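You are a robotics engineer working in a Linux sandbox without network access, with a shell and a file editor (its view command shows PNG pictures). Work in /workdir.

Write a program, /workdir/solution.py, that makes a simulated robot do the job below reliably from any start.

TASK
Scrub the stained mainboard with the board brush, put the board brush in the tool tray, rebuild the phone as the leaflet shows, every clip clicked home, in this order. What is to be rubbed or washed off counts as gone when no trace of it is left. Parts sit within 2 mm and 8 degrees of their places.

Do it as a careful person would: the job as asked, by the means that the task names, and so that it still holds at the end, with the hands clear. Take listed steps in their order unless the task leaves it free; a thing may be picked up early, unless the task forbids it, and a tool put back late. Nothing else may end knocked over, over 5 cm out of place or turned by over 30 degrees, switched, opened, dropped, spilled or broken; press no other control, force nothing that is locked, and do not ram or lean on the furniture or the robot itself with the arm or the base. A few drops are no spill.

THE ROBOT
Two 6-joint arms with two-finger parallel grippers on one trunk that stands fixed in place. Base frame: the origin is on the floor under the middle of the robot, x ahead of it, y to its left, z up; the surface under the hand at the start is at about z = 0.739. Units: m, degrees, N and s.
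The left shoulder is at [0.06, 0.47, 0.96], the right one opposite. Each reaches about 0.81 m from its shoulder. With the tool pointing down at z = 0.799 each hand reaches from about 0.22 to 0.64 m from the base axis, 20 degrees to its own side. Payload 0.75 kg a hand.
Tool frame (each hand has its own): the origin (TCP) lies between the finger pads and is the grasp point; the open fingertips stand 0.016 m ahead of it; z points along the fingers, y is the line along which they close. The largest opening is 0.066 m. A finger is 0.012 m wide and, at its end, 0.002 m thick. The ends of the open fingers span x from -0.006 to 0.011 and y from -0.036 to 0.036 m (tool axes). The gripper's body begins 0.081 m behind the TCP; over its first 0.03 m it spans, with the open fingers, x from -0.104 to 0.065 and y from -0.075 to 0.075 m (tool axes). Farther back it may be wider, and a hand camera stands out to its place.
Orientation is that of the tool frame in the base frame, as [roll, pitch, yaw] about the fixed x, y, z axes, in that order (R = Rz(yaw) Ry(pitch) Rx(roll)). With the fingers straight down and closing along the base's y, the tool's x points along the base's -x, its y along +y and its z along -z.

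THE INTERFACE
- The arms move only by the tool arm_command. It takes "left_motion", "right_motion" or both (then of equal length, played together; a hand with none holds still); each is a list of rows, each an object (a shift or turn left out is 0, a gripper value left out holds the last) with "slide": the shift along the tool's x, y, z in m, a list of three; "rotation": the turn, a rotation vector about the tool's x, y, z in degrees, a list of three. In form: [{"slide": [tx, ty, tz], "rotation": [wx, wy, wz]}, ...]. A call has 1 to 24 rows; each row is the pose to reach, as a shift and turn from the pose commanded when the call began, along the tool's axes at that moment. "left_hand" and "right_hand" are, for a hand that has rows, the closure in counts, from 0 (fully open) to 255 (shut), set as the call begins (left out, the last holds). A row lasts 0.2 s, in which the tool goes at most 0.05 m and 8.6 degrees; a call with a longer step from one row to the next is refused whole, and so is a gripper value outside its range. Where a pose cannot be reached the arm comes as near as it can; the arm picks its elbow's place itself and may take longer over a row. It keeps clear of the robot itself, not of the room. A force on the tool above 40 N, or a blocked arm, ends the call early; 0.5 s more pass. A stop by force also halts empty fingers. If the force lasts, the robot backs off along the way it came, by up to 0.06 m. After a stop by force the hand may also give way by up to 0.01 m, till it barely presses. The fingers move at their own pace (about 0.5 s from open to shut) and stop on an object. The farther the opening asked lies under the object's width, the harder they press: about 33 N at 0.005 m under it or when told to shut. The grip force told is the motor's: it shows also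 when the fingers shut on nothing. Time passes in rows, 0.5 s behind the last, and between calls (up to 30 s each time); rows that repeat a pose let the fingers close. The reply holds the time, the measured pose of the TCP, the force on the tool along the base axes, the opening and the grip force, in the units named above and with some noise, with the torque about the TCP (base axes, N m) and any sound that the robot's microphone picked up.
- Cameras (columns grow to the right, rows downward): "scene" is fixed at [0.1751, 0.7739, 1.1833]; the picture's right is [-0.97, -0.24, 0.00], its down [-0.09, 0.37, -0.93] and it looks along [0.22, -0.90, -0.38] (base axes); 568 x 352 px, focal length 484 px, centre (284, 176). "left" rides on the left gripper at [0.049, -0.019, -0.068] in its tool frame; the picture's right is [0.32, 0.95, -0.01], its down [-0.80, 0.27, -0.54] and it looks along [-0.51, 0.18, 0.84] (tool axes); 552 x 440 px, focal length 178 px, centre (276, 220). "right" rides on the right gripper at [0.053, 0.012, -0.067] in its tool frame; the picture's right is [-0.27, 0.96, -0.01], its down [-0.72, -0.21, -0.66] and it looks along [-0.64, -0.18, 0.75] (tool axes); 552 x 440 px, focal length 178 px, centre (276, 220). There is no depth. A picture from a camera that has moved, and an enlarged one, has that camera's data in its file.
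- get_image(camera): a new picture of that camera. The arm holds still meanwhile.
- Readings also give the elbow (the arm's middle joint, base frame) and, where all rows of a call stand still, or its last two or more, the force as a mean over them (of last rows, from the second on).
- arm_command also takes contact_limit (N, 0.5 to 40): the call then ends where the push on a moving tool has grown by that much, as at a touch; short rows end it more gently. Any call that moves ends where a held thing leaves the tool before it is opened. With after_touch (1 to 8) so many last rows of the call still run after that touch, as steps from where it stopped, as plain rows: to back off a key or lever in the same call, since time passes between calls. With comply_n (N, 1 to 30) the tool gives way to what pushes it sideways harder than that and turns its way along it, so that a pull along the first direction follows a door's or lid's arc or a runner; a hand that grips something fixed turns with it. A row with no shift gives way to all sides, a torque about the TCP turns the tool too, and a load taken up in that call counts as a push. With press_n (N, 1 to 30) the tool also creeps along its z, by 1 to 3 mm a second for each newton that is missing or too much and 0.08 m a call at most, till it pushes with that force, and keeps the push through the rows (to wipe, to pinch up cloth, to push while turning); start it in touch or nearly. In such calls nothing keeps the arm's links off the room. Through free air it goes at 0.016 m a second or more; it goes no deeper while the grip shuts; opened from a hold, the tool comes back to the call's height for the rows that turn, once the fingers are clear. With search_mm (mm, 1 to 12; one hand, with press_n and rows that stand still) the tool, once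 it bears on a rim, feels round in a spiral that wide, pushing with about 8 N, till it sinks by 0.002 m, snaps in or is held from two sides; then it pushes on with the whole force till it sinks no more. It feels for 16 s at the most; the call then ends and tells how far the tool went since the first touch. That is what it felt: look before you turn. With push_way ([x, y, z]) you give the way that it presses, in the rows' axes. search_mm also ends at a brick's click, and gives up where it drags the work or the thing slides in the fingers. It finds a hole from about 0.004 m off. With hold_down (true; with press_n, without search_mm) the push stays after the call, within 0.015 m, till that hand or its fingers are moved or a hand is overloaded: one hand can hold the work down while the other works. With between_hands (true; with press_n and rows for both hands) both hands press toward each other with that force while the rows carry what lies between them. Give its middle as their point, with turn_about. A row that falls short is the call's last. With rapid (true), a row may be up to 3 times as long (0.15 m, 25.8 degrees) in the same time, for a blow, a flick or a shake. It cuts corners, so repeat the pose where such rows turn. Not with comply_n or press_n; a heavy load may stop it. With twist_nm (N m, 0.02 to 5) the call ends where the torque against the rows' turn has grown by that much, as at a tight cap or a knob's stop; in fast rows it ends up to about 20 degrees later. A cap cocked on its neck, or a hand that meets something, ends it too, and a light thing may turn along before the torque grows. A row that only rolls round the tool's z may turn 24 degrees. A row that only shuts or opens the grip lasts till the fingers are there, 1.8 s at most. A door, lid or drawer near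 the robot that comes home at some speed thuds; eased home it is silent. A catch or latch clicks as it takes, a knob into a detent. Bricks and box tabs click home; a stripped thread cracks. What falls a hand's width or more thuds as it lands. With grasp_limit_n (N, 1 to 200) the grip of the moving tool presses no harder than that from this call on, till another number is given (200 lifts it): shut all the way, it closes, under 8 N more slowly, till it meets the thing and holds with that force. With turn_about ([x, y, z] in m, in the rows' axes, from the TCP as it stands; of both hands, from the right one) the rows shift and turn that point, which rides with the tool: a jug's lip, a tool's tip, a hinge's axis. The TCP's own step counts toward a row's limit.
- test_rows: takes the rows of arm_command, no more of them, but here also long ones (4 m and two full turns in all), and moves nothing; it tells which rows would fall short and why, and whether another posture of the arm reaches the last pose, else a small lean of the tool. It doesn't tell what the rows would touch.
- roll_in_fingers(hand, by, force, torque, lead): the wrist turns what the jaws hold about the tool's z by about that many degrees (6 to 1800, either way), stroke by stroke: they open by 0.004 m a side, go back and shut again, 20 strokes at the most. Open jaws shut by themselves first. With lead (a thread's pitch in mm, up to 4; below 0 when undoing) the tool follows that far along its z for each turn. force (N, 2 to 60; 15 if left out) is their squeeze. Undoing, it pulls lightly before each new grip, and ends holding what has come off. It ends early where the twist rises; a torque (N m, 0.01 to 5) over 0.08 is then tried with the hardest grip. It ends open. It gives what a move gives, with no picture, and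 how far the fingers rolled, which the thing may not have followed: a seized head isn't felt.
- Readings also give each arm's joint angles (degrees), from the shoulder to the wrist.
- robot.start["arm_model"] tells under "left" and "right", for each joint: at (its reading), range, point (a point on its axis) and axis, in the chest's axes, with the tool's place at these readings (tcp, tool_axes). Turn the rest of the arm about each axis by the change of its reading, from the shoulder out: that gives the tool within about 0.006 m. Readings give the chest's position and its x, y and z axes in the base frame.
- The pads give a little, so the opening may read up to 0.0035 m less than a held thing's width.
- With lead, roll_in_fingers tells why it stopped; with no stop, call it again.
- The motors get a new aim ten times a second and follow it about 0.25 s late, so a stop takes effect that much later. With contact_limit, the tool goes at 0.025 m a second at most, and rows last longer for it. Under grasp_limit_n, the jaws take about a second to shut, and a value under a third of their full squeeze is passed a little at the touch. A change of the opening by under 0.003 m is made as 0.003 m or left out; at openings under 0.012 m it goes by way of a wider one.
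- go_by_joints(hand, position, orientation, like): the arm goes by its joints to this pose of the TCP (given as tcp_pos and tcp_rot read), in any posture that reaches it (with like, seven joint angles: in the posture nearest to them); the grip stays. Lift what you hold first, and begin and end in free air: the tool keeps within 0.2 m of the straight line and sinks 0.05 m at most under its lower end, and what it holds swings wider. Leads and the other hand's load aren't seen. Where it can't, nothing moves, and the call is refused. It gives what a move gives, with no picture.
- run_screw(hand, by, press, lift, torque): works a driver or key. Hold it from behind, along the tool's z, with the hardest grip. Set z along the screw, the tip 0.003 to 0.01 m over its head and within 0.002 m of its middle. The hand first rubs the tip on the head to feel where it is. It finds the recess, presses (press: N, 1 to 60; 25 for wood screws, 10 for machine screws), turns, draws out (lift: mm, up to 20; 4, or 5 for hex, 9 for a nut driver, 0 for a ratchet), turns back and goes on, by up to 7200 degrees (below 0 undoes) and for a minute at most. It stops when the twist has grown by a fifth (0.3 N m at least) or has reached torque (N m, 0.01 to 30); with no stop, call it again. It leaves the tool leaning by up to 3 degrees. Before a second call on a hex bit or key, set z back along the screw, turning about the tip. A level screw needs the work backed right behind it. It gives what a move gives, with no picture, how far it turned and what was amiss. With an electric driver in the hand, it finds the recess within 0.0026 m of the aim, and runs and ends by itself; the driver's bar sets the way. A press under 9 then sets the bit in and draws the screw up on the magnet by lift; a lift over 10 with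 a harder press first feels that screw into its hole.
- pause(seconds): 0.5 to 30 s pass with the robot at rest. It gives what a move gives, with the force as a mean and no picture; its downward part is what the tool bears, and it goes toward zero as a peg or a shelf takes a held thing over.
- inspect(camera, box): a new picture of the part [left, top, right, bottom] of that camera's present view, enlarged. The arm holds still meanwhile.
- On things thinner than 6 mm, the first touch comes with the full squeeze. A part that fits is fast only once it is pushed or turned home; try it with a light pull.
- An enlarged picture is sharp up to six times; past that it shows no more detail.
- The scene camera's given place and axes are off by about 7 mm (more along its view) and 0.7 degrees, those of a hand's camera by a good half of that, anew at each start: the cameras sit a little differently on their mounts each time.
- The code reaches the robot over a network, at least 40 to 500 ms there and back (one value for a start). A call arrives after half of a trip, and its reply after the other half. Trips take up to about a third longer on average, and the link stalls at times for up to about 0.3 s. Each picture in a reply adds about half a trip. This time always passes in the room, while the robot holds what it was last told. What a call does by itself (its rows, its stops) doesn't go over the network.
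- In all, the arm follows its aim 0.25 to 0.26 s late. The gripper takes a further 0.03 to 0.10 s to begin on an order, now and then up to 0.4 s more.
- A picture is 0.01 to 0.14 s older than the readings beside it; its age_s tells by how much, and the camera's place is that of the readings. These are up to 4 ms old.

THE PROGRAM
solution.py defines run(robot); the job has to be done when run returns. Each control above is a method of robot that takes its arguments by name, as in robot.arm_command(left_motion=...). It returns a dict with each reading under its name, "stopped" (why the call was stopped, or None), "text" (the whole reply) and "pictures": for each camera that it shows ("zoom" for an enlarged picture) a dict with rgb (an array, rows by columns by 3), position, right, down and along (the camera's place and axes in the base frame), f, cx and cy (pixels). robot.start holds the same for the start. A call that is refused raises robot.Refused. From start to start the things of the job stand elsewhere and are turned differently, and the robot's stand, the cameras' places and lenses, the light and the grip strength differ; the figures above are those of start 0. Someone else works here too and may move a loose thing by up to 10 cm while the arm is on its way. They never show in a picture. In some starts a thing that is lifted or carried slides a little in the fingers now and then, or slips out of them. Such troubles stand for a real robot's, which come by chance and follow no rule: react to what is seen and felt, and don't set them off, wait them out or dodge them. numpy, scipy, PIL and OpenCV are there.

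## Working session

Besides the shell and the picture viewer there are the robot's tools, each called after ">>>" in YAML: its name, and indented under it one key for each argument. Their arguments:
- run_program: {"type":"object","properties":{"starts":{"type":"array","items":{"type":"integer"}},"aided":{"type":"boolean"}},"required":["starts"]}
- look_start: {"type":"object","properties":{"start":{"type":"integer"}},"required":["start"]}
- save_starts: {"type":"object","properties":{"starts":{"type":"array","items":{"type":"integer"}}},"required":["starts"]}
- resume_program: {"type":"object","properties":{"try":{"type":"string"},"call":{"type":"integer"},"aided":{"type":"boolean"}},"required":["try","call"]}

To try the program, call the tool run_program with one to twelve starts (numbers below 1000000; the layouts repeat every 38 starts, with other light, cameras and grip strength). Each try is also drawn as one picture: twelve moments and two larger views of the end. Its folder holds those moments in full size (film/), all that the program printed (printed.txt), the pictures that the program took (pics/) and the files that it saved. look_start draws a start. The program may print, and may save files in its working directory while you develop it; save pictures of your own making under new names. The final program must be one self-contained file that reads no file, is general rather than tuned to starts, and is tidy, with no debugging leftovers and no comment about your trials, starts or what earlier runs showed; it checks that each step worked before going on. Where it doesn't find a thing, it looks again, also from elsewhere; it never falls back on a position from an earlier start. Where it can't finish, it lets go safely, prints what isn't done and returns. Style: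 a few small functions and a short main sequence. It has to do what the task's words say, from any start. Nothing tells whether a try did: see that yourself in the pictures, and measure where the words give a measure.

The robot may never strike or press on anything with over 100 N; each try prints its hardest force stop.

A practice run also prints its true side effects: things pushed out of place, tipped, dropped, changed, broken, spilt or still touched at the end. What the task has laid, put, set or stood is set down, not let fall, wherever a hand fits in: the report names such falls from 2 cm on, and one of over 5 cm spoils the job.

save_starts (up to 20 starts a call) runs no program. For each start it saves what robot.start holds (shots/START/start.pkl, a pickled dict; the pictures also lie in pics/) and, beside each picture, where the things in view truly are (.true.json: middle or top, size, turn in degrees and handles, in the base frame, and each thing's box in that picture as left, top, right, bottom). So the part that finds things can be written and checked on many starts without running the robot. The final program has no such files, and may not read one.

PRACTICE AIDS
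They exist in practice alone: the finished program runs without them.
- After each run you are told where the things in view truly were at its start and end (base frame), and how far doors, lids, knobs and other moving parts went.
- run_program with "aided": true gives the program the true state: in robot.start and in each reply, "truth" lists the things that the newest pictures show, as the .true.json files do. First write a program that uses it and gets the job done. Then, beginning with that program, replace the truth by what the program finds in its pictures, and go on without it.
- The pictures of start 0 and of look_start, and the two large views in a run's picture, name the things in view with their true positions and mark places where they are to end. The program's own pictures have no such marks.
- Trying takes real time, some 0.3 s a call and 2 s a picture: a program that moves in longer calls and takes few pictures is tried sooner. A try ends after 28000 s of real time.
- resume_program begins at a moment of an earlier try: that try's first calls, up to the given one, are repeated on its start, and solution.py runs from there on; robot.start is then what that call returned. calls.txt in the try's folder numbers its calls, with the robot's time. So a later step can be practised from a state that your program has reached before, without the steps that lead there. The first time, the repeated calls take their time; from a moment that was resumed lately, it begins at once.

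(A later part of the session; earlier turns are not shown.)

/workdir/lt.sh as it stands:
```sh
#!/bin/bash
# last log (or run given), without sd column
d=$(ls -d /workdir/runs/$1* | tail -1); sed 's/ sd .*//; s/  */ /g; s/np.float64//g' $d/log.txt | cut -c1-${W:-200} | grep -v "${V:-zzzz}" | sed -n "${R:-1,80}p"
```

```bash
cd /workdir && ls runs | tail -5; V='steer\| fit \|cal \|rub\|INSPECT\|before\|hover\|guess' R=1,200 W=190 ./lt.sh 037_start35 | awk '/selfie/{f=1} f' | head -130
```

```text
036_start36
037_start2
037_start35
037_start36
037_start6
[325 502s] CHECKPOINT 2 selfie camera cpu 39
[340 538s] plan selfie camera right direct [66. 25.] [-267. 25.] 7.85 cost 1.4
[363 575s] opening 7.0 of 7.8, rose 22.3
[378 587s] TROUBLE the selfie camera is not to be seen in the fingers
[390 607s] plan selfie camera right direct [60. 20.] [-267. 20.] 7.85 cost 0.8
[407 634s] opening 7.2 of 7.8, rose 21.0
[438 665s] misfit selfie camera 2 [ 0.49 0.12 1.61 1.53 -4.7 0.17] [-67.8 6.4 4. 180. ] tilt 0
[455 690s] TEXT ['heard: snap']
[455 690s] press [ 45. -12.] [-0.23 0.67 0.88] [ 0.12 0.71 -0.56] 2:0.7/5 7:0.4/10 12:-0.6/16CLICK
[465 700s] misfit selfie camera 2 [ 0.16 0.33 0.01 3.73 -1.88 -0.49] [-66.8 6.3 3. 180. ] tilt 0
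[465 700s] CHECKPOINT 3 coin motor cpu 58
[480 727s] plan coin motor left direct [-42. 30.] [-57. 30.] 9.8 cost 2.5
[502 756s] opening 8.6 of 9.8, rose 19.1
[514 770s] TEXT ["left hand out of reach, approached as far as the arm can: row 2 (row 2: the arm can't take that pose from this posture; short by 0.007 m and 1.0 degrees)"]
[564 822s] TEXT ["left hand out of reach, approached as far as the arm can: row 2 (row 2: the arm can't take that pose from this posture; short by 0.007 m and 0.0 degrees)"]
[577 835s] misfit coin motor 2 [-0.32 -0.19 -0.23 1.04 -0.51 -0.14] [-66.9 -24.7 3. 155. ] tilt 1
[598 869s] press [ 75. -12.] [-0.92 -0.36 -0.35] [-1.14 0.45 -0.81] 2:-0.4/5 7:-0.8/12 12:-0.7/18 17:-0.7/22 22:-0.8/27 27:-0.8/34
[608 879s] misfit coin motor 2 [-0.52 0.08 -0.42 0.02 4.57 0.32] [-66.9 -24.7 3. 154. ] tilt 0
[608 879s] CHECKPOINT 4 earpiece cpu 64
[627 911s] plan earpiece left STOP [-10. 45.] [-165. 45.] 7.4 cost 6.4
[648 946s] opening 6.5 of 7.4, rose 21.5
[659 969s] plan earpiece right direct [-255. 10.] [-267. 10.] 13.8 cost 1.1
[681 1005s] opening 13.1 of 13.8, rose 20.5
[762 1085s] misfit earpiece 2 [ 1.75 0.34 1.57 0.45 -9.8 1.53] [ -69.3 -8.6 3. -179. ] tilt 23
[787 1119s] press [ 45. -12.] [ 0.04 -0.02 1. ] [0.64 0.66 0.2 ] 2:0.9/5 7:0.5/9 12:0.3/15 17:0.3/20 22:0.3/26 27:0.2/30
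[797 1129s] misfit earpiece 2 [ 1.79 -0.03 0.61 -0.47 -2.39 0.45] [ -69.3 -7.6 3. -179. ] tilt 23
[797 1129s] CHECKPOINT 5 wide camera cpu 77
[809 1154s] plan wide camera right direct [37. 15.] [ 3. 15.] 10.75 cost 0.9
[826 1182s] opening 10.1 of 10.8, rose 17.4
[865 1220s] misfit wide camera 2 [ 0.24 0.48 1.52 2.41 -0.96 -0.44] [-48.2 22.7 4. 90. ] tilt 0
[880 1241s] TEXT ['heard: snap']
[880 1241s] press [45. 12.] [-1.09 0.37 1.11] [-1.02 -0.26 -0.21] 2:1.1/5 7:-0.2/8CLICK
[890 1250s] misfit wide camera 2 [-0.18 0.34 0.2 2.29 0.46 -0.06] [-47.2 22.7 3. 90. ] tilt 0
[890 1250s] CHECKPOINT 6 main camera cpu 88
[908 1292s] plan main camera right direct [50. 0.] [-267. 0.] 12.7 cost 2.7
[928 1324s] opening 12.3 of 12.7, rose 20.9
[971 1368s] misfit main camera 2 [ 0.22 0.05 0.84 0.73 -0.23 -0.63] [-63.3 22.2 4. -91. ] tilt 0
[987 1391s] TEXT ['heard: snap']
[987 1391s] press [45. 12.] [ 0.29 -0.31 1.12] [-1.03 -1.05 -0.38] 2:1.1/5 7:0.7/9 12:0.3/11 17:-0.4/15CLICK
[997 1400s] misfit main camera 2 [ 0.16 0.09 0.04 0.81 -0.85 -2.22] [-63.3 22.2 3. -92. ] tilt 0
[997 1400s] CHECKPOINT 7 stained mainboard cpu 106
[1013 1422s] plan stained mainboard left STOP [-9. 0.] [-15. 0.] 33.0 cost 5.9
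[1033 1453s] opening 31.9 of 33.0, rose 20.4
[1043 1470s] plan stained mainboard right direct [-15. 0.] [ 2. -0.] 33.0 cost 1.6
[1064 1504s] opening 31.9 of 33.0, rose 20.1
[1165 1603s] misfit stained mainboard 2 [ 0.52 -0.06 0.31 0.26 -0.19 0.08] [-29. 1. 3. -0.] tilt 0
[1183 1628s] press [45. 12.] [-0.61 -0.37 1.28] [-0.67 -0.71 1.36] 2:1.3/5 7:1.2/11 12:1.2/14 17:1.1/18 22:1.3/21 27:1.4/25 32:1.4/29
[1193 1638s] misfit stained mainboard 2 [ 0.23 0.31 0.41 0.14 -0.61 -0.03] [-30. 1. 3. -0.] tilt 0
[1193 1638s] CHECKPOINT 8 loudspeaker cpu 113
[1215 1673s] plan loudspeaker right direct [65. 25.] [-267. 25.] 26.6 cost 4.0
[1238 1709s] opening 25.8 of 26.6, rose 22.2
[1269 1741s] misfit loudspeaker 2 [-0.53 0.14 2.04 -0.17 1.22 0.35] [62.7 18.8 4. -0. ] tilt 0
[1283 1763s] TEXT ['heard: snap']
[1283 1763s] press [ 30. -12.] [-0.19 -0.61 1.07] [ 0.04 -0.22 -0.45] 2:1.1/6 7:0.7/13 12:-0.4/16CLICK
[1293 1773s] misfit loudspeaker 2 [ 0.12 -0. -0.62 0.17 -0.3 0.07] [62.7 17.8 3. -0. ] tilt 0
[1293 1773s] CHECKPOINT 9 charging board cpu 121
[1315 1809s] plan charging board left STOP [-4. 10.] [-60. 10.] 19.85 cost 8.7
[1339 1845s] opening 19.2 of 19.9, rose 18.9
[1356 1867s] plan charging board right direct [-239. 0.] [ 3. -0.] 19.85 cost 3.5
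[1376 1902s] opening 19.2 of 19.9, rose 22.3
[1420 1950s] misfit charging board 2 [-0.38 -0.38 0.28 -0.21 0.25 0.31] [ 62.5 -15.2 3. -0. ] tilt 0
[1436 1972s] press [ 30. -12.] [-0.89 -0.93 0.65] [ 0.06 -0.23 0.48] 2:0.7/7 7:0.5/11 12:0.4/17 17:0.6/23 22:0.5/28
[1446 1982s] misfit charging board 2 [-0.36 -0.13 0.91 -0.77 -2.37 0.13] [ 62.5 -14.2 3. -0. ] tilt 0
[1446 1982s] CHECKPOINT 10 flat battery cpu 133
[1465 2014s] plan flat battery right direct [85. 0.] [-267. 0.] 55.2 cost 3.0
[1487 2048s] opening 54.3 of 55.2, rose 21.1
[1524 2086s] misfit flat battery 1 [-0.24 0.32 -1.83 -0.46 0.36 -0.02] [14.1 3.5 3. -0. ] tilt 0
[1544 2114s] press [45. 12.] [-0.62 -0.73 0.32] [-0.99 -1.24 0.37] 2:0.3/5 7:0.2/9 12:0.3/12 17:0.4/17 22:0.4/23 27:0.4/27 32:0.4/32
[1554 2124s] misfit flat battery 2 [ 0.62 0.25 1.03 0.53 -0.82 -0.3 ] [13.1 3.5 3. -0. ] tilt 0
[1554 2124s] CHECKPOINT 11 link ribbon cpu 144
[1572 2158s] plan link ribbon right direct [85. 0.] [-267. 0.] 6 cost 2.2
[1588 2182s] opening 5.1 of 6.0, rose 19.5
[1631 2226s] misfit link ribbon 2 [ 0.55 -0.08 1.86 -0.59 0.16 -0.12] [ 25. -28.9 7. 180. ] tilt 0
[1646 2248s] TEXT ['heard: snap']
[1646 2248s] press [60. 12.] [-0.19 -0.63 1.91] [-0.68 -1.32 0.93] 2:1.8/8 7:1.8/10 12:1.6/13 17:0.9/16CLICK
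[1656 2258s] misfit link ribbon 2 [ 0.3 -0.2 0.2 -1.94 0.04 0.29] [ 26. -28.9 6. 180. ] tilt 0
[1656 2258s] CHECKPOINT 12 board shield cpu 152
[1668 2284s] plan board shield right direct [-27. 0.] [-177. 0.] 32.4 cost 2.2
[1686 2310s] opening 31.7 of 32.4, rose 20.1
[1746 2377s] misfit board shield 2 [-0.14 -0.25 1.85 -0.4 -0.08 -0.41] [-42. 0.5 8. -1. ] tilt 0
[1766 2408s] TEXT ['heard: snap']
[1766 2408s] press [ 45. -12.] [ 0.12 -0.39 1.66] [0.42 0.51 0.72] 2:1.7/7 7:1.2/11 12:0.7/17CLICK
[1776 2419s] misfit board shield 2 [-0.53 0.19 1.22 1.29 -0.55 -5.54] [-43. 0.5 6. -6. ] tilt 1
[1776 2419s] CHECKPOINT 13 fingerprint sensor cpu 163
[1788 2441s] plan fingerprint sensor right direct [61. 15.] [63. 15.] 11.6 cost 0.7
[1810 2471s] opening 10.8 of 11.6, rose 16.6
[1827 2489s] TEXT ['heard: pop']
[1872 2531s] misfit fingerprint sensor 2 [-1.36 1.07 2.69 -0.8 0.32 0.33] [-36.1 -1.7 10. 175. ] tilt 0
[1876 2535s] TROUBLE the phone frame is not where it was
[1885 2547s] plan fingerprint sensor right direct [44. 15.] [47. 15.] 11.6 cost 2.4
[1903 2573s] opening 10.8 of 11.6, rose 20.6
[1940 2609s] misfit fingerprint sensor 2 [-0.49 0.51 2.88 -1.24 1.26 -0.09] [-36. -0.7 10. 178. ] tilt 0
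[1960 2636s] TEXT ['heard: snap']
[1960 2636s] press [45. 12.] [0.19 0.53 1.69] [-0.22 -0.34 0.24] 2:1.6/4 7:1.2/8 12:0.2/13CLICK
[1970 2646s] misfit fingerprint sensor 2 [ 1.08 1.53 1.42 -1.31 1.15 0.03] [ -36. 1.3 9. -177. ] tilt 0
[1970 2646s] CHECKPOINT 14 back cover cpu 172
[1982 2671s] plan back cover right direct [-103. -10.] [-267. -10.] 49.4 cost 1.7
[2000 2699s] opening 48.1 of 49.4, rose 21.1
[2035 2739s] misfit back cover 2 [ 0.7 0.28 2.1 0.42 -0.73 -0.11] [-0. 0. 9. -1.] tilt 0
[2039 2745s] TROUBLE the phone frame is not where it was
[2048 2758s] plan back cover right direct [2. 0.] [ 2. -0.] 33.4 cost 1.2
[2065 2784s] TROUBLE the fingers missed the back cover
[2074 2797s] plan back cover right direct [-180. 0.] [-178. 0.] 33.4 cost 1.7
[2095 2830s] TROUBLE the fingers missed the back cover
[2098 2834s] CHECKPOINT 15 camera bezel cpu 185
[2111 2860s] plan camera bezel right direct [-12. 0.] [ 2. -0.] 33.9 cost 0.1
[2128 2885s] opening 33.3 of 33.9, rose 20.7
[2134 2891s] TROUBLE the phone frame is not where it was
[2146 2911s] plan camera bezel right direct [60. 0.] [ 2. -0.] 33.9 cost 0.1
[2163 2936s] opening 33.3 of 33.9, rose 23.5
[2169 2941s] TROUBLE the phone frame is not where it was
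[2181 2962s] plan camera bezel right direct [45. 0.] [ 2. -0.] 33.9 cost 0.1
[2199 2989s] opening 33.3 of 33.9, rose 20.7
[2205 2993s] TROUBLE the phone frame is not where it was
[2211 3008s] CHECKPOINT end
```

```bash
cd /workdir && V='steer\| fit \|cal \|rub\|INSPECT\|before\|hover\|guess\|CHECK\|snap' R=1,200 W=170 ./lt.sh 037_start2 | awk '/selfie/{f=1} f' | head -90
```

```text
[345 490s] plan selfie camera left direct [-11. 40.] [-54. 40.] 7.85 cost 3.1
[366 520s] opening 6.9 of 7.8, rose 19.3
[513 658s] misfit selfie camera 2 [ 0.61 2.54 4.52 0.33 -2.86 0.6 ] [-68.3 6.4 4. -94. ] tilt 0
[532 687s] press [45. 12.] [ 0.32 -0.54 0.64] [ 0.06 -2.01 -0.64] 2:0.7/5 7:0.5/11 12:-0.0/12 17:-0.6/15CLICK
[542 696s] misfit selfie camera 2 [ 0.12 0.1 0.12 0.94 -2.75 -0.55] [-66.1 6. 3. -94. ] tilt 0
[573 759s] plan coin motor right STOP [-27. -15.] [-67. 50.] 9.8 cost 11.4
[590 784s] TROUBLE the fingers missed the coin motor
[606 803s] plan coin motor right STOP [-223. 40.] [ 57. -35.] 9.8 cost 11.9
[610 814s] TROUBLE the coin motor is not where it was
[626 834s] plan coin motor right STOP [-203. 15.] [ 54. -40.] 9.8 cost 11.8
[646 865s] TROUBLE the fingers missed the coin motor
[661 892s] plan earpiece right direct [-113. -20.] [-54. -20.] 13.8 cost 2.4
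[678 921s] TROUBLE the fingers missed the earpiece
[688 937s] plan earpiece right direct [67. 25.] [-234. 25.] 13.8 cost 2.4
[706 962s] opening 13.2 of 13.8, rose 24.4
[761 1012s] misfit earpiece 2 [ 0.12 -0.42 -0.05 -0.05 -1.47 -0.02] [-66.7 -8.4 3. 180. ] tilt 0
[781 1040s] press [45. 12.] [-0.36 1.12 -0.27] [-1.18 -0.3 -0.39] 2:-0.3/6 7:-0.5/10 12:-0.5/13 17:-0.5/19 22:-0.5/21 27:-0.5/25 32:-0.5/28 37:-0.4/31
[791 1049s] misfit earpiece 2 [-0.17 -0.11 0.54 2.72 1.71 0.13] [-67.3 -9.2 3. 180. ] tilt 0
[813 1087s] plan wide camera left STOP [-4. 35.] [-75. 35.] 10.75 cost 4.6
[829 1115s] TROUBLE the fingers missed the wide camera
[864 1166s] plan wide camera left STOP [-47. 50.] [-165. 50.] 15.049999999999999 cost 11.0
[884 1198s] opening 14.2 of 15.0, rose 20.3
[885 1203s] TEXT ['stopped in row 18 (left hand): the held thing left the tool; the commanded pose is now the measured one']
[885 1203s] TROUBLE stopped in row 18 (left hand): the held thing left the tool; the commanded pose is now the measured one
[913 1245s] plan wide camera right direct [-31. 0.] [36. -0.] 10.75 cost 0.6
[936 1280s] opening 10.2 of 10.8, rose 25.3
[987 1329s] misfit wide camera 2 [-0.18 -0.15 0.88 1.22 -0.43 -0.25] [-48.5 21.7 4. 180. ] tilt 0
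[1010 1358s] press [ 30. -12.] [-0.42 -0.86 0.75] [-0.03 -0.6 -0.5 ] 2:0.7/7 7:0.4/11 12:-0.5/16CLICK
[1020 1368s] misfit wide camera 2 [ 0.08 0.07 -0.01 0.86 -2.12 -0.76] [-48.5 21.7 3. 180. ] tilt 0
[1042 1408s] plan main camera left STOP [-100. 0.] [0. 0.] 12.7 cost 3.7
[1060 1438s] opening 12.2 of 12.7, rose 22.2
[1070 1455s] plan main camera right direct [90. 10.] [36. 10.] 12.7 cost 3.0
[1090 1489s] opening 12.2 of 12.7, rose 19.2
[1173 1563s] misfit main camera 2 [ 0.06 0.21 1.06 0.56 -0.15 -0.34] [-63.5 21.4 4. 180. ] tilt 0
[1184 1579s] TEXT ['stopped in row 1 (right hand): the held thing left the tool; the commanded pose is now the measured one']
[1184 1579s] TROUBLE stopped in row 1 (right hand): the held thing left the tool; the commanded pose is now the measured one
[1200 1597s] plan main camera right direct [-58. -5.] [-54. -5.] 12.7 cost 7.9
[1228 1634s] opening 12.2 of 12.7, rose 19.4
[1273 1674s] misfit main camera 2 [ 0.32 0.07 0.8 -0.43 -0.38 0.12] [-62.9 22.2 4. 180. ] tilt 0
[1288 1697s] press [45. 12.] [-0.42 -0.17 0.37] [-0.7 -0.81 -0.91] 2:0.4/8 7:-0.2/11 12:-0.9/16CLICK
[1298 1706s] misfit main camera 2 [-0.12 -0.12 -0.11 -1.16 1.43 -0.06] [-63.5 21.4 3. 180. ] tilt 0
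[1314 1726s] plan stained mainboard left STOP [-10. 0.] [-15. 0.] 33.0 cost 5.9
[1333 1755s] opening 32.0 of 33.0, rose 21.9
[1343 1770s] plan stained mainboard right direct [-15. 0.] [36. 0.] 33.0 cost 1.7
[1363 1800s] opening 32.0 of 33.0, rose 17.7
[1432 1863s] misfit stained mainboard 2 [ 0.12 -0.77 1.04 -0.39 1.28 0.15] [-28.6 -0.2 3. 0. ] tilt 0
[1451 1888s] press [ 30. -12.] [ 0.5 -0.66 0.9 ] [1.69 0.16 0.3 ] 2:0.9/6 7:0.6/12 12:0.6/16 17:0.4/22 22:0.4/26 27:0.3/32
[1461 1897s] misfit stained mainboard 2 [ 0.04 -0.31 -0.5 0.04 -0.16 0.17] [-29.2 -1. 3. 0. ] tilt 0
[1480 1927s] plan loudspeaker right direct [67. 15.] [-234. 15.] 26.6 cost 3.2
[1501 1957s] opening 25.7 of 26.6, rose 25.3
[1578 2028s] misfit loudspeaker 2 [0.18 0.26 0.6 0.24 0.5 0.06] [62.9 18.6 4. 0. ] tilt 0
[1595 2053s] press [30. 12.] [-0.81 -0.21 1.07] [-1.31 -0.4 -0.67] 2:1.1/5 7:0.9/9 12:0.6/13 17:0.5/18 22:-0.7/19CLICK
[1605 2062s] misfit loudspeaker 2 [ 0.19 -0.04 -0.09 0.57 -0.05 -0.25] [62.9 18.6 3. 0. ] tilt 0
[1627 2096s] plan charging board right direct [67. 25.] [-54. 25.] 34.85 cost 6.8
[1647 2128s] opening 34.0 of 34.9, rose 19.8
[1730 2205s] misfit charging board 2 [ 0.03 -0.06 -0.05 -0.14 0.27 -1.44] [ 62.4 -14.5 3. -1. ] tilt 0
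[1750 2232s] press [30. 12.] [ 0.42 -0.04 0.61] [-0.49 -0.93 0.22] 2:0.6/4 7:0.5/8 12:0.3/13 17:0.3/17 22:0.2/21 27:0.2/26 32:0.2/29
[1760 2241s] misfit charging board 2 [ 0.25 0.15 -0.15 -0.16 -0.09 -0.99] [ 63. -13.6 3. -1. ] tilt 0
[1779 2272s] plan flat battery right direct [59. 0.] [-53. 0.] 55.2 cost 3.5
[1796 2299s] opening 54.5 of 55.2, rose 19.2
[1893 2389s] misfit flat battery 2 [ 0.29 0.63 2.66 1.93 -0.78 -0.16] [12.9 4.2 3. 0. ] tilt 0
[1897 2395s] TROUBLE the phone frame is not where it was
[1913 2414s] plan flat battery right direct [-54. 0.] [-53. 0.] 55.2 cost 3.9
[1930 2445s] opening 29.7 of 55.2, rose 23.6
[1930 2445s] TROUBLE the flat battery sits askew in the fingers
[2095 2649s] plan flat battery right direct [-53. 0.] [-53. 0.] 55.2 cost 4.3
[2113 2678s] TROUBLE the fingers missed the flat battery
[2128 2703s] plan link ribbon right direct [78. 0.] [-233. -0.] 6 cost 2.4
[2146 2728s] opening 5.0 of 6.0, rose 19.7
[2224 2798s] misfit link ribbon 2 [ 0.33 -0.41 1.08 -0.2 -0.09 0.16] [ 26.6 -28. 7. 180. ] tilt 0
[2232 2809s] TROUBLE the phone frame is not where it was
[2241 2821s] plan link ribbon right direct [-53. 0.] [-53. 0.] 6 cost 2.2
[2259 2852s] opening 7.6 of 6.0, rose 18.6
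[2265 2855s] TROUBLE the phone frame is not where it was
[2278 2876s] plan link ribbon right direct [-28. -5.] [-53. -5.] 6 cost 2.8
[2296 2902s] opening 2.0 of 6.0, rose 20.0
[2299 2902s] TROUBLE the wrist cannot turn the link ribbon that far
[2321 2940s] plan board shield right STOP [-6. 0.] [-15. 0.] 32.4 cost 4.1
[2340 2969s] opening 31.7 of 32.4, rose 19.3
[2351 2987s] plan board shield right direct [-194. 0.] [37. 0.] 32.4 cost 0.6
[2368 3014s] TEXT ['stopped in row 3 (right hand): the held thing left the tool; the commanded pose is now the measured one']
[2368 3014s] TROUBLE stopped in row 3 (right hand): the held thing left the tool; the commanded pose is now the measured one
[2377 3028s] plan board shield right direct [-188. 15.] [37. 15.] 32.4 cost 2.7
[2394 3054s] opening 31.7 of 32.4, rose 21.6
[2397 3061s] TEXT ['stopped in row 20 (right hand): the held thing left the tool; the commanded pose is now the measured one']
[2397 3061s] TROUBLE stopped in row 20 (right hand): the held thing left the tool; the commanded pose is now the measured one
[2425 3097s] plan board shield right direct [ 55. -10.] [ 37. -10.] 32.4 cost 1.2
[2454 3133s] TROUBLE the fingers missed the board shield
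[2469 3156s] plan fingerprint sensor right direct [45. 5.] [37. 5.] 11.6 cost 0.0
[2491 3184s] opening 10.9 of 11.6, rose 25.7
```

```bash
cd /workdir && V='steer\| fit \|cal \|rub\|INSPECT\|before\|hover\|guess\|CHECK\|snap' R=1,200 W=170 ./lt.sh 037_start6 | awk '/selfie/{f=1} f' | head -90
```

```text
[324 518s] plan selfie camera left direct [-68. 10.] [-78. 10.] 7.85 cost 0.3
[340 545s] opening 6.9 of 7.8, rose 20.4
[416 623s] TROUBLE the selfie camera is not to be seen in the fingers
[428 644s] plan selfie camera left direct [-104. 10.] [-78. 10.] 7.85 cost 0.3
[445 672s] opening 6.9 of 7.8, rose 18.4
[448 672s] TROUBLE the selfie camera is not to be seen in the fingers
[460 697s] plan selfie camera left direct [-15. 10.] [-78. 10.] 7.85 cost 0.3
[480 731s] opening 7.0 of 7.8, rose 20.3
[495 746s] TROUBLE the selfie camera is not to be seen in the fingers
[526 799s] plan coin motor left STOP [ 16. -40.] [70. 50.] 9.8 cost 10.2
[544 831s] opening 11.1 of 9.8, rose 19.8
[749 1182s] plan coin motor left STOP [-0. 30.] [65. 50.] 9.8 cost 7.9
[750 1192s] TEXT ['stopped in row 23 (left hand): the force on the tool passed its limit at 40 N (the readings are from after the stop); the commanded pose is now the mea
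[750 1192s] TROUBLE stopped in row 23 (left hand): the force on the tool passed its limit at 40 N (the readings are from after the stop); the commanded pose is now the me
[766 1211s] plan coin motor left STOP [-2. 40.] [-58. -35.] 9.8 cost 10.7
[786 1245s] TROUBLE the fingers missed the coin motor
[802 1265s] plan coin motor left STOP [-14. 45.] [-59. -35.] 9.8 cost 11.9
[822 1299s] TROUBLE the fingers missed the coin motor
[837 1327s] plan earpiece left direct [-68. 10.] [-78. 10.] 13.8 cost 0.4
[858 1359s] opening 13.2 of 13.8, rose 19.5
[903 1409s] misfit earpiece 2 [ 0.69 -0.43 0.76 -1.71 -8.61 -0.72] [-68.2 -8. 3. 174. ] tilt 20
[921 1435s] press [-30. 12.] [-0.08 -0.67 0.79] [-1.26 0.36 0.07] 2:0.8/5 7:0.5/9 12:0.5/13 17:0.4/17 22:0.3/21 27:0.1/25 32:0.1/28
[931 1446s] misfit earpiece 2 [-0.12 -0.27 0.08 -1.03 4.81 -3.43] [-68.2 -8. 3. 175. ] tilt 19
[943 1474s] plan wide camera left direct [-46. 5.] [12. 5.] 10.75 cost 0.4
[961 1504s] opening 10.1 of 10.8, rose 19.6
[1015 1563s] misfit wide camera 2 [-0.35 0.36 0.88 -0.66 3.15 0.69] [-48.4 22.5 4. 90. ] tilt 0
[1034 1592s] press [-30. 12.] [-1.16 0.32 0.94] [-2.36 0.75 -0.97] 2:0.6/6 7:0.4/9 12:0.2/12 17:0.1/18 22:-0.0/21 27:-0.1/24 32:-1.0/27CLICK
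[1044 1602s] misfit wide camera 2 [ 0.11 -0.21 -0.07 -1.55 0.82 -0.98] [-47.6 21.4 3. 89. ] tilt 0
[1200 1866s] plan main camera left direct [-59. 0.] [-78. 0.] 12.7 cost 2.9
[1219 1898s] opening 12.0 of 12.7, rose 19.3
[1354 2041s] misfit main camera 2 [ 0.1 0. 0.96 -0.34 -0.59 0.51] [-63.9 21.8 4. 0. ] tilt 0
[1368 2064s] press [-30. 12.] [ 0.16 -0.07 0.77] [-0.24 0.21 -0.69] 2:0.8/4 7:0.1/11 12:-0.7/13CLICK
[1378 2074s] misfit main camera 2 [ 0.17 -0.05 0.13 -0.44 -0.49 0.12] [-63.9 21.8 3. 0. ] tilt 0
[1384 2085s] plan stained mainboard left direct [23. 0.] [12. -0.] 33.0 cost 2.9
[1401 2112s] opening 32.1 of 33.0, rose 20.5
[1441 2157s] misfit stained mainboard 2 [-0.08 -0.06 -0.12 0.18 -0.4 -0.07] [-29.6 0.2 3. 0. ] tilt 0
[1458 2182s] press [-0. 12.] [ 0.12 -0.48 1.1 ] [-0.29 -0.33 0.21] 2:1.1/6 7:0.7/10 12:0.6/15 17:0.5/18 22:0.3/23 27:0.2/28
[1468 2193s] misfit stained mainboard 2 [-0.19 -0.09 -0.02 -0.01 0.03 0.17] [-29.8 -0.8 3. 0. ] tilt 0
[1487 2224s] plan loudspeaker left direct [-44. -30.] [-258. -30.] 26.6 cost 4.7
[1502 2253s] opening 25.9 of 26.6, rose 19.7
[1539 2297s] misfit loudspeaker 2 [-0.03 -0.08 0.75 -0.42 0.71 -0.11] [ 62.2 18.5 4. 180. ] tilt 0
[1558 2329s] press [-45. 30.] [-0.09 -0.34 1.27] [-2.06 0.57 -0.62] 2:1.3/6 7:0.8/10 12:0.5/12 17:0.2/16 22:-0.6/19CLICK
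[1568 2339s] misfit loudspeaker 2 [ 0.14 0.02 -0.21 0.11 0.22 -0.16] [ 62.2 18.5 3. 180. ] tilt 0
[1587 2373s] plan charging board left direct [-58. 25.] [-78. 25.] 34.85 cost 5.3
[1607 2406s] opening 34.2 of 34.9, rose 18.6
[1657 2462s] misfit charging board 2 [ 0.42 0.16 0.05 -0.09 0.29 0.19] [ 63.4 -14.5 3. 0. ] tilt 0
[1684 2499s] press [-45. 25.] [-0.99 -0.45 0.92] [-3.35 1.52 -0.25] 2:0.8/6 7:0.5/11 12:0.1/14 17:-0.0/18 22:-0.2/21 27:-0.1/24 32:-0.2/27 37:-0.3/30
[1694 2510s] misfit charging board 2 [ 0.5 -0.03 -0.22 -0.06 0.12 -0.06] [ 63.4 -14.5 3. 0. ] tilt 0
[1716 2549s] plan flat battery right STOP [-256. 10.] [-255. 10.] 55.2 cost 5.1
[1732 2580s] opening 54.3 of 55.2, rose 19.2
[1750 2605s] plan flat battery left direct [-75. 15.] [-78. 15.] 55.2 cost 3.6
[1771 2642s] opening 54.3 of 55.2, rose 18.8
[1838 2714s] misfit flat battery 2 [ 0.25 -0.08 1.07 1.83 -0.28 0.09] [13.2 4.4 3. 0. ] tilt 0
[1870 2758s] press [-45. 16.] [-0.77 0.77 -0.17] [-2.19 2.03 -1.02] 2:-0.2/5 7:-0.3/7 12:-0.6/13 17:-0.7/17 22:-0.9/22 27:-0.9/23 32:-1.0/27 37:-1.0/32
[1880 2770s] misfit flat battery 2 [-2.09 0.13 3.68 -0.66 3.68 -0.15] [13.2 4.4 3. 0. ] tilt 0
[1908 2818s] plan link ribbon right direct [-83. -25.] [-78. -25.] 6 cost 4.1
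[1926 2851s] opening 5.0 of 6.0, rose 21.8
[2007 2939s] misfit link ribbon 2 [ 0.81 -0.17 0.98 -1.11 -0.11 -0.99] [ 25.5 -28.9 7. 179. ] tilt 0
[2023 2965s] press [45. 20.] [-0.29 -0.04 1.62] [-1.04 -0.55 0.14] 2:1.5/6 7:0.1/9CLICK
[2033 2976s] misfit link ribbon 2 [ 0.36 -0.41 0.08 -1.55 0.04 -1.69] [ 25.7 -28. 6. 178. ] tilt 0
[2052 3011s] plan board shield right STOP [37. 5.] [45. 5.] 32.4 cost 4.8
[2078 3052s] opening 31.6 of 32.4, rose 22.0
[2093 3075s] plan board shield left direct [-135. 5.] [12. 5.] 32.4 cost 0.8
[2115 3113s] opening 31.8 of 32.4, rose 19.7
[2131 3136s] TEXT ['stopped in row 1 (left hand): the held thing left the tool; the commanded pose is now the measured one']
[2131 3136s] TROUBLE stopped in row 1 (left hand): the held thing left the tool; the commanded pose is now the measured one
[2147 3155s] plan board shield left direct [-69. 5.] [-78. 5.] 42.8 cost 5.9
[2164 3187s] TROUBLE the fingers missed the board shield
[2180 3206s] plan board shield left direct [-250. -5.] [-258. -5.] 42.8 cost 6.5
[2196 3237s] TROUBLE the fingers missed the board shield
[2506 3704s] Traceback (most recent call last):
 File "solution.py", line 1934, in run
 try: main(DEBUG.wrap(robot))
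 ~~~~^^^^^^^^^^^^^^^^^^^
 File "solution.py", line 1930, in main
 try: persist(b,f,p)
 ~~~~~~~^^^^^^^
 File "solution.py", line 1673, in persist
 return step(bench, *arguments)
 File "solution.py", line 1744, in install
 carry = take(bench, part, [phone.pose @ seat for seat in part.seats])
 File "solution.py", line 1623, in take
 bench.locate(item)
 ~~~~~~~~~~~~^^^^^^
 File "solution.py", line 1573, in locate
 raise Lost(f"the {item.name} is nowhere to be seen")
<run_path>.Lost: the fingerprint sensor is nowhere to be seen
```

```bash
cd /workdir && cat src/b_shapes.py
```

```text
# ------------------------------------------------------------------ shapes
# A thing is a list of prisms: (outline, or outline and holes; foot; top; colour).
# A foot of None is a flat face, a colour of None is shiny metal.

def rect(x0, x1, y0, y1, radius=0):
    if not radius:
        return np.array([[x1, y1], [x0, y1], [x0, y0], [x1, y0]], float)
    a = np.radians(np.arange(4)[:, None] * 90 + np.linspace(0, 90, 5))
    centres = rect(x0 + radius, x1 - radius, y0 + radius, y1 - radius)
    return (centres[:, None] + radius * np.stack([np.cos(a), np.sin(a)], -1)).reshape(-1, 2)


def box(length, width, x=0, y=0, radius=0):
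    return rect(x - length / 2, x + length / 2, y - width / 2, y + width / 2, radius)


def disc(diameter, x=0, y=0):
    a = np.arange(32) * np.pi / 16
    return np.stack([x + diameter / 2 * np.cos(a), y + diameter / 2 * np.sin(a)], -1)


def polygon(*numbers):
    return np.array(numbers, float).reshape(-1, 2)


def rings(outline):
    return outline if isinstance(outline, list) else [outline]


def moved(prisms, T):
    return [([ring @ T[:2, :2].T + T[:2, 3] for ring in rings(outline)], None if foot is None else foot + T[2, 3],
             top + T[2, 3], colour) for outline, foot, top, colour in prisms]


class Shape:
    """Points along the edges of some prisms, and a height map that tells which of them an eye sees."""
    CELL = 0.07

    def __init__(self, prisms):
        self.prisms = prisms = sorted(prisms, key=lambda prism: prism[2])
        extent = np.ptp(np.concatenate([rings(prism[0])[0] for prism in prisms]), axis=0).max()
        self.step = np.clip(extent / 60, 0.5, 1.5)
        traces = [self.trace(ring, foot, top) for outline, foot, top, _ in prisms for ring in rings(outline)]
        self.points, self.ways = np.hsplit(np.concatenate(traces), 2)
        self.low, self.high = self.points.min(0), self.points.max(0)
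        self.labels = np.zeros(self.cell(self.high + 1).astype(int)[::-1], np.uint8)
        for label, prism in enumerate(prisms, 1):
            cv2.fillPoly(self.labels, [np.int32(self.cell(ring) * 16) for ring in rings(prism[0])], label, shift=4)
        self.tops = np.array([-1e3] + [prism[2] for prism in prisms])
        self.colours = np.log(12 + np.array([np.full(3, np.nan if c is None else c, float)
                                             for c in [None] + [prism[3] for prism in prisms]]))
        self.face = np.median(self.tops[self.labels[::4, ::4][self.labels[::4, ::4] > 0]])
        self.radius = norm(self.points - self.face * Z, axis=1).max()
        self.hull = np.r_[self.points[::3], self.points[::3] * [1, 1, 0]]

    def trace(self, ring, foot, top):
        """Rows of point and direction along the edges of one wall."""
        sides = np.roll(ring, -1, 0) - ring
        ends, ways = np.cumsum(norm(sides, axis=1)), unit(sides)
        along = np.arange(self.step / 2, ends[-1], self.step)
        i = np.searchsorted(ends, along)
        flat = ring[i] + sides[i] + ways[i] * (along - ends[i])[:, None]
        rows = [np.c_[flat, np.full(len(i), z), ways[i], np.zeros(len(i))] for z in (top, foot) if z is not None]
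        if foot is not None:
            rows += [[[*corner, z, *Z]] for corner in ring[(ways * np.roll(ways, 1, 0)).sum(1) < 0.5]
                     for z in np.arange(foot + self.step, top - self.step / 2, self.step)]
        return np.concatenate(rows)

    def cell(self, points):
        return (points[..., :2] - self.low[:2] + 1) / self.CELL

    def label(self, points):
        i = (self.cell(points) + 0.5).astype(int)
        rows, columns = self.labels.shape
        return self.labels[i[..., 1].clip(0, rows - 1), i[..., 0].clip(0, columns - 1)]

    def clearance(self, points, margin):
        """How far the lowest of these points is above the shape, were they this far off to any side."""
        tops = np.max([self.tops[self.label(points[..., :2] + shift)] for shift in disc(2 * margin)[::4]], 0)
        return (points[..., 2] - tops).min(-1)

    def corners(self, least=5):
        low, high = np.minimum(self.low, -least), np.maximum(self.high, least)
        return np.c_[rect(low[0], high[0], low[1], high[1]), np.zeros(4)]

    def cast(self, eye, points):
        """For the rays through these points: the prism hit, whether on its side, and how far before the point."""
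        axis = np.argmax(abs(eye) * [1, 1, max(2, self.radius / 4)])
        levels = np.arange(self.low[axis] - 0.25, self.high[axis] + 0.5, 0.25)
        levels = np.union1d(levels, self.tops[1:] if axis == 2 else [])[::-1 if eye[axis] > 0 else 1]
        rays, rows = unit(points - eye), np.arange(len(points))
        depth = (levels - points[:, [axis]]) / rays[:, [axis]]
        samples = points[:, None] + rays[:, None] * depth[..., None]
        labels, z = self.label(samples), samples[..., 2]
        hit = (self.low[2] < z + 1e-4) & (z - 1e-4 < self.tops[labels])
        k = hit.argmax(1)
        label, before = np.where(hit.any(1), labels[rows, k], 0), z[rows, k - 1]
        side = (self.low[2] < before + 1e-4) & (before - 1e-4 < self.tops[label])
        return label, side, np.where(label > 0, -depth[rows, k], -1e3)

    def edges(self, eye):
        """The edge points that the eye sees, their directions and the change of colour across them."""
        across = 0.17 * unit(np.cross(self.points - eye, self.ways))
        (a, side_a, near_a), (b, side_b, near_b) = (self.cast(eye, self.points + s * across) for s in (-1, 1))
        distinct = np.where(side_a & side_b, abs(near_a - near_b) > 1, (a != b) | (side_a != side_b))
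        seen = distinct & (abs(np.maximum(near_a, near_b)) < 0.8) & (np.minimum(near_a, near_b) < 0.2)
        return self.points[seen], self.ways[seen], (self.colours[b] - self.colours[a])[seen]

    def drawing(self, cell, background, attitude):
        """Its colours and its area from above when it is turned so, with the middle of its face in the middle."""
        n = int(self.radius / cell) + 4
        steps = (np.arange(-3 * n, 3 * n) + 0.5) * cell / 3
        points = (np.stack(np.meshgrid(steps, steps), -1) @ attitude[:2, :3] + self.face * Z).reshape(-1, 3)
        label, side = self.cast(1e4 * attitude[2, :3], points)[:2] if tilt(attitude) else (self.label(points), False)
        palette = np.c_[np.exp(self.colours), np.ones(len(self.colours))]
        palette[np.isnan(palette[:, 0]), :3] = 0.8 * background
        palette[0, :3], palette[0, 3] = background, 0
        fine = np.float32(palette)[label]
        fine[side] *= [0.7, 0.7, 0.7, 1]
        return cv2.resize(fine.reshape(6 * n, 6 * n, 4), (2 * n, 2 * n), interpolation=cv2.INTER_AREA)


TIP = np.array([3.2, 0, 17.0])      # the middle of the shut fingers' end, in the tool's axes
BLADE_END = TIP + [[5, 1.6, 0], [5, 0, 0], [-5, 0, 0], [-5, 1.6, 0]]
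BLADE_TAPER = np.array([[.202, .437, -1], [.123, .089, -1], [-.328, .086, -1], [-.25, .437, -1]])


class Fingers:
    """The outline of the two finger blades at one opening."""
    step = 1.0

    def __init__(self, opening):
        self.opening = opening

    def blades(self, length):
        corners = np.r_[BLADE_END, BLADE_END + length * BLADE_TAPER] + self.opening / 2 * Y
        return [corners, corners * [1, -1, 1]]

    def outline(self):
        """Points all round the ends of the blades."""
        rims = np.array([blade[4:] for length in range(0, 12) for blade in self.blades(length)])
        return np.linspace(rims, np.roll(rims, 1, 1), 6).reshape(-1, 3)

    def edges(self, eye):
        points, ways = [], []
        for corners in self.blades(16):
            for a, b in corners[[[0, 4], [0, 1], [1, 5], [1, 2], [2, 6]]]:
                side = (corners - eye) @ unit(np.cross(a - eye, b - a))
                if side.min() > -0.05 or side.max() < 0.05:
                    for along in np.arange(0.8, norm(b - a) - 0.6, self.step):
                        points.append(a + along * unit(b - a))
                        ways.append(-np.sign(side.sum()) * unit(b - a))
        return np.array(points), np.array(ways), np.ones((len(points), 3))


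# --------------------------------------------------------------- the phone
# Each part's axes are those of the phone once it is in: x from the cameras to the charging port.

BLACK, DARK, GREY, PLATE, TRAY_WHITE, WHITE = 25, 48, 130, 170, 215, 245
TEAL, GREEN, BLUE = (35, 85, 105), (40, 110, 65), (55, 90, 170)
GOLD, ORANGE, COPPER = (190, 160, 60), (210, 125, 55), (170, 115, 55)
FLOOR = 3.4         # the inside of the frame, over the top of the jig
JIG, POST, TRAY = 20.0, 13.0, 4.0   # heights over the table

JIG_TOP = [(box(193.3, 109.3, radius=1), None, -0.1, 70)] + [prism for corner in rect(-1, 1, -1, 1) for prism in (
    (disc(5.9, 89, 47) * corner, None, 0.9, PLATE),
    (polygon(61, 36, 77, 36, 77, 20, 82, 20, 82, 41, 61, 41) * corner, -0.1, 6.5, COPPER))]

FRAME = (
    [(box(147, 65, radius=3.5), None, FLOOR, GREY), ([box(152, 70, radius=6), box(147, 65, radius=3.5)], None, 8.8, DARK),
     (rect(-52, -32, -22, 6), None, FLOOR + .02, ORANGE),
     (rect(-20, 46, -19, -9), None, FLOOR + .02, WHITE), (rect(-20, 46, 17, 27), None, FLOOR + .02, WHITE)]
    + [([box(length + 2, width + 2, x, y), box(length, width, x, y)], FLOOR, FLOOR + 1.8, 35)
       for length, width, x, y in ((14, 14, -63.5, 22), (12, 12, -48, 22), (9, 9, -67, 6.5),
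                                   (8.5, 15, -67, -8), (11, 11, -67, -24))]
    + [(rect(*rib), FLOOR, FLOOR + 2.4, 35)
       for rib in ((-60.3, -59.3, -32.5, 12.8), (-25.55, -24.55, -25, 32.5), (51, 52, -25, 32.5),
                   (-25, 51, -25, -24), (52, 73.5, 3.5, 4.5))])


def camera(width, body, barrel, height, lens, colour):
    return [(box(width, width), 0, body, colour), (disc(barrel), body, height, DARK),
            (disc(lens), None, height + .02, BLACK)]


def capped(outline, height, colour, cap, cap_colour):
    return [(outline, 0, height, colour), (cap, None, height + .02, cap_colour)]


PRISMS = {
    "selfie camera": camera(7.85, 2.6, 5.9, 4.8, 3.7, DARK),
    "coin motor": capped(disc(9.8), 3.6, None, disc(7.6), BLUE),
    "earpiece": capped(box(7.4, 13.8, radius=.5), 3.5, DARK, box(4.45, 10.05), PLATE),
    "wide camera": camera(10.75, 4.4, 8.75, 6.3, 5.15, GOLD),
    "main camera": camera(12.7, 4.5, 10.3, 6.6, 6.15, None),
    "stained mainboard": [
        (polygon(3.65, 32.2, -10.45, 32.2, -10.45, 13.3, -29.35, 13.3, -29.35, -32.2, 29.35, -32.2, 29.35, -25.2,
                 3.65, -25.2), None, 2.1, TEAL),
        (box(10.5, 15, -3.6, 22.4), None, 3.3, PLATE), (box(12.8, 12.8, -19.7, -22.2), None, 3.3, PLATE),
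        (box(11.85, 3.95, -20.2, 9), None, 3.15, GOLD), (box(5.5, 4.75, 25.05, -28.7), 2.1, 3.3, DARK)],
    "loudspeaker": capped(box(20, 26.6, radius=3), 4.45, DARK, box(13.1, 18.1), PLATE),
    "charging board": [
        (box(19.85, 34.85, radius=3), None, 2, GREEN), (box(5.05, 6, -5.5, 10.95), None, 2.9, GOLD),
        (box(6.1, 4.6, -5.5, -13.75), 2, 2.85, DARK), (box(7.4, 8.6, 6.05, 10.5, 1), 2, 3.5, PLATE)],
    "flat battery": capped(box(74.6, 55.4, radius=.5), 4.4, DARK, rect(-37.3, -30.45, -27.7, 27.7), GOLD),
    "link ribbon": [(box(54.3, 6), None, 1.35, ORANGE)] + [(box(5.9, 6, x), 0, 1.55, None) for x in (-30.1, 30.1)],
    "board shield": [
        (polygon(16.2, 29.85, 2.6, 29.85, 2.6, 12.95, -16.2, 12.95, -16.2, -29.85, 16.2, -29.85), 0, 1, WHITE),
        ([disc(13.95, 6.3), disc(12.55, 6.3)], None, 1.3, DARK)]
    + [(box(2, .55, x, y), None, 1.3, DARK) for x, y in ((12.9, 26.9), (12.9, -26.9), (-12.7, -26.9), (-12.7, 10))],
    "fingerprint sensor": capped(disc(11.4), 1.7, None, disc(10.05), BLUE),
    "back cover": [([box(150.6, 69.6, radius=6), rect(-69.95, -41.1, 14.8, 28.9, 1), disc(13, -35.4)],
                    None, 1.6, BLUE)],
    "camera bezel": [(box(33.95, 19, radius=4), 0.2, 1.65, DARK)]
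    + [prism for x in (-8, 8) for prism in ((disc(11.2, x), None, 2, PLATE), (disc(8.25, x), None, 2.1, BLACK))],
}

PRISMS["board brush"] = [(np.r_[side, side[::-1] * [1, -1]], None, top, ORANGE) for side, top in (
    (polygon(89.4, 1.5, 88, 3.3, 85, 4.8, 78, 5.8, 70, 5.8, 63, 5, 59, 3.1, 50, 3, 35, 3.4), 13.5),
    (polygon(35, 3.4, 20, 4.5, 12, 5.8, 4, 6.6, -12, 5.8, -30, 6.7), 10.6),
    (polygon(-30, 6.7, -47, 7.3, -60, 7.1, -75, 6.4, -85, 5, -89.3, 2.2), 7.6))] + [
    (rect(-70.5, -11, -4.2, 4.2, 1), None, 13, WHITE)]
BRISTLES = pose(75 * X, -3 * Y)     # their ends, in the brush's axes
BOARD_MIDDLE = np.array([-12.5, -8.5, 3.1])
```

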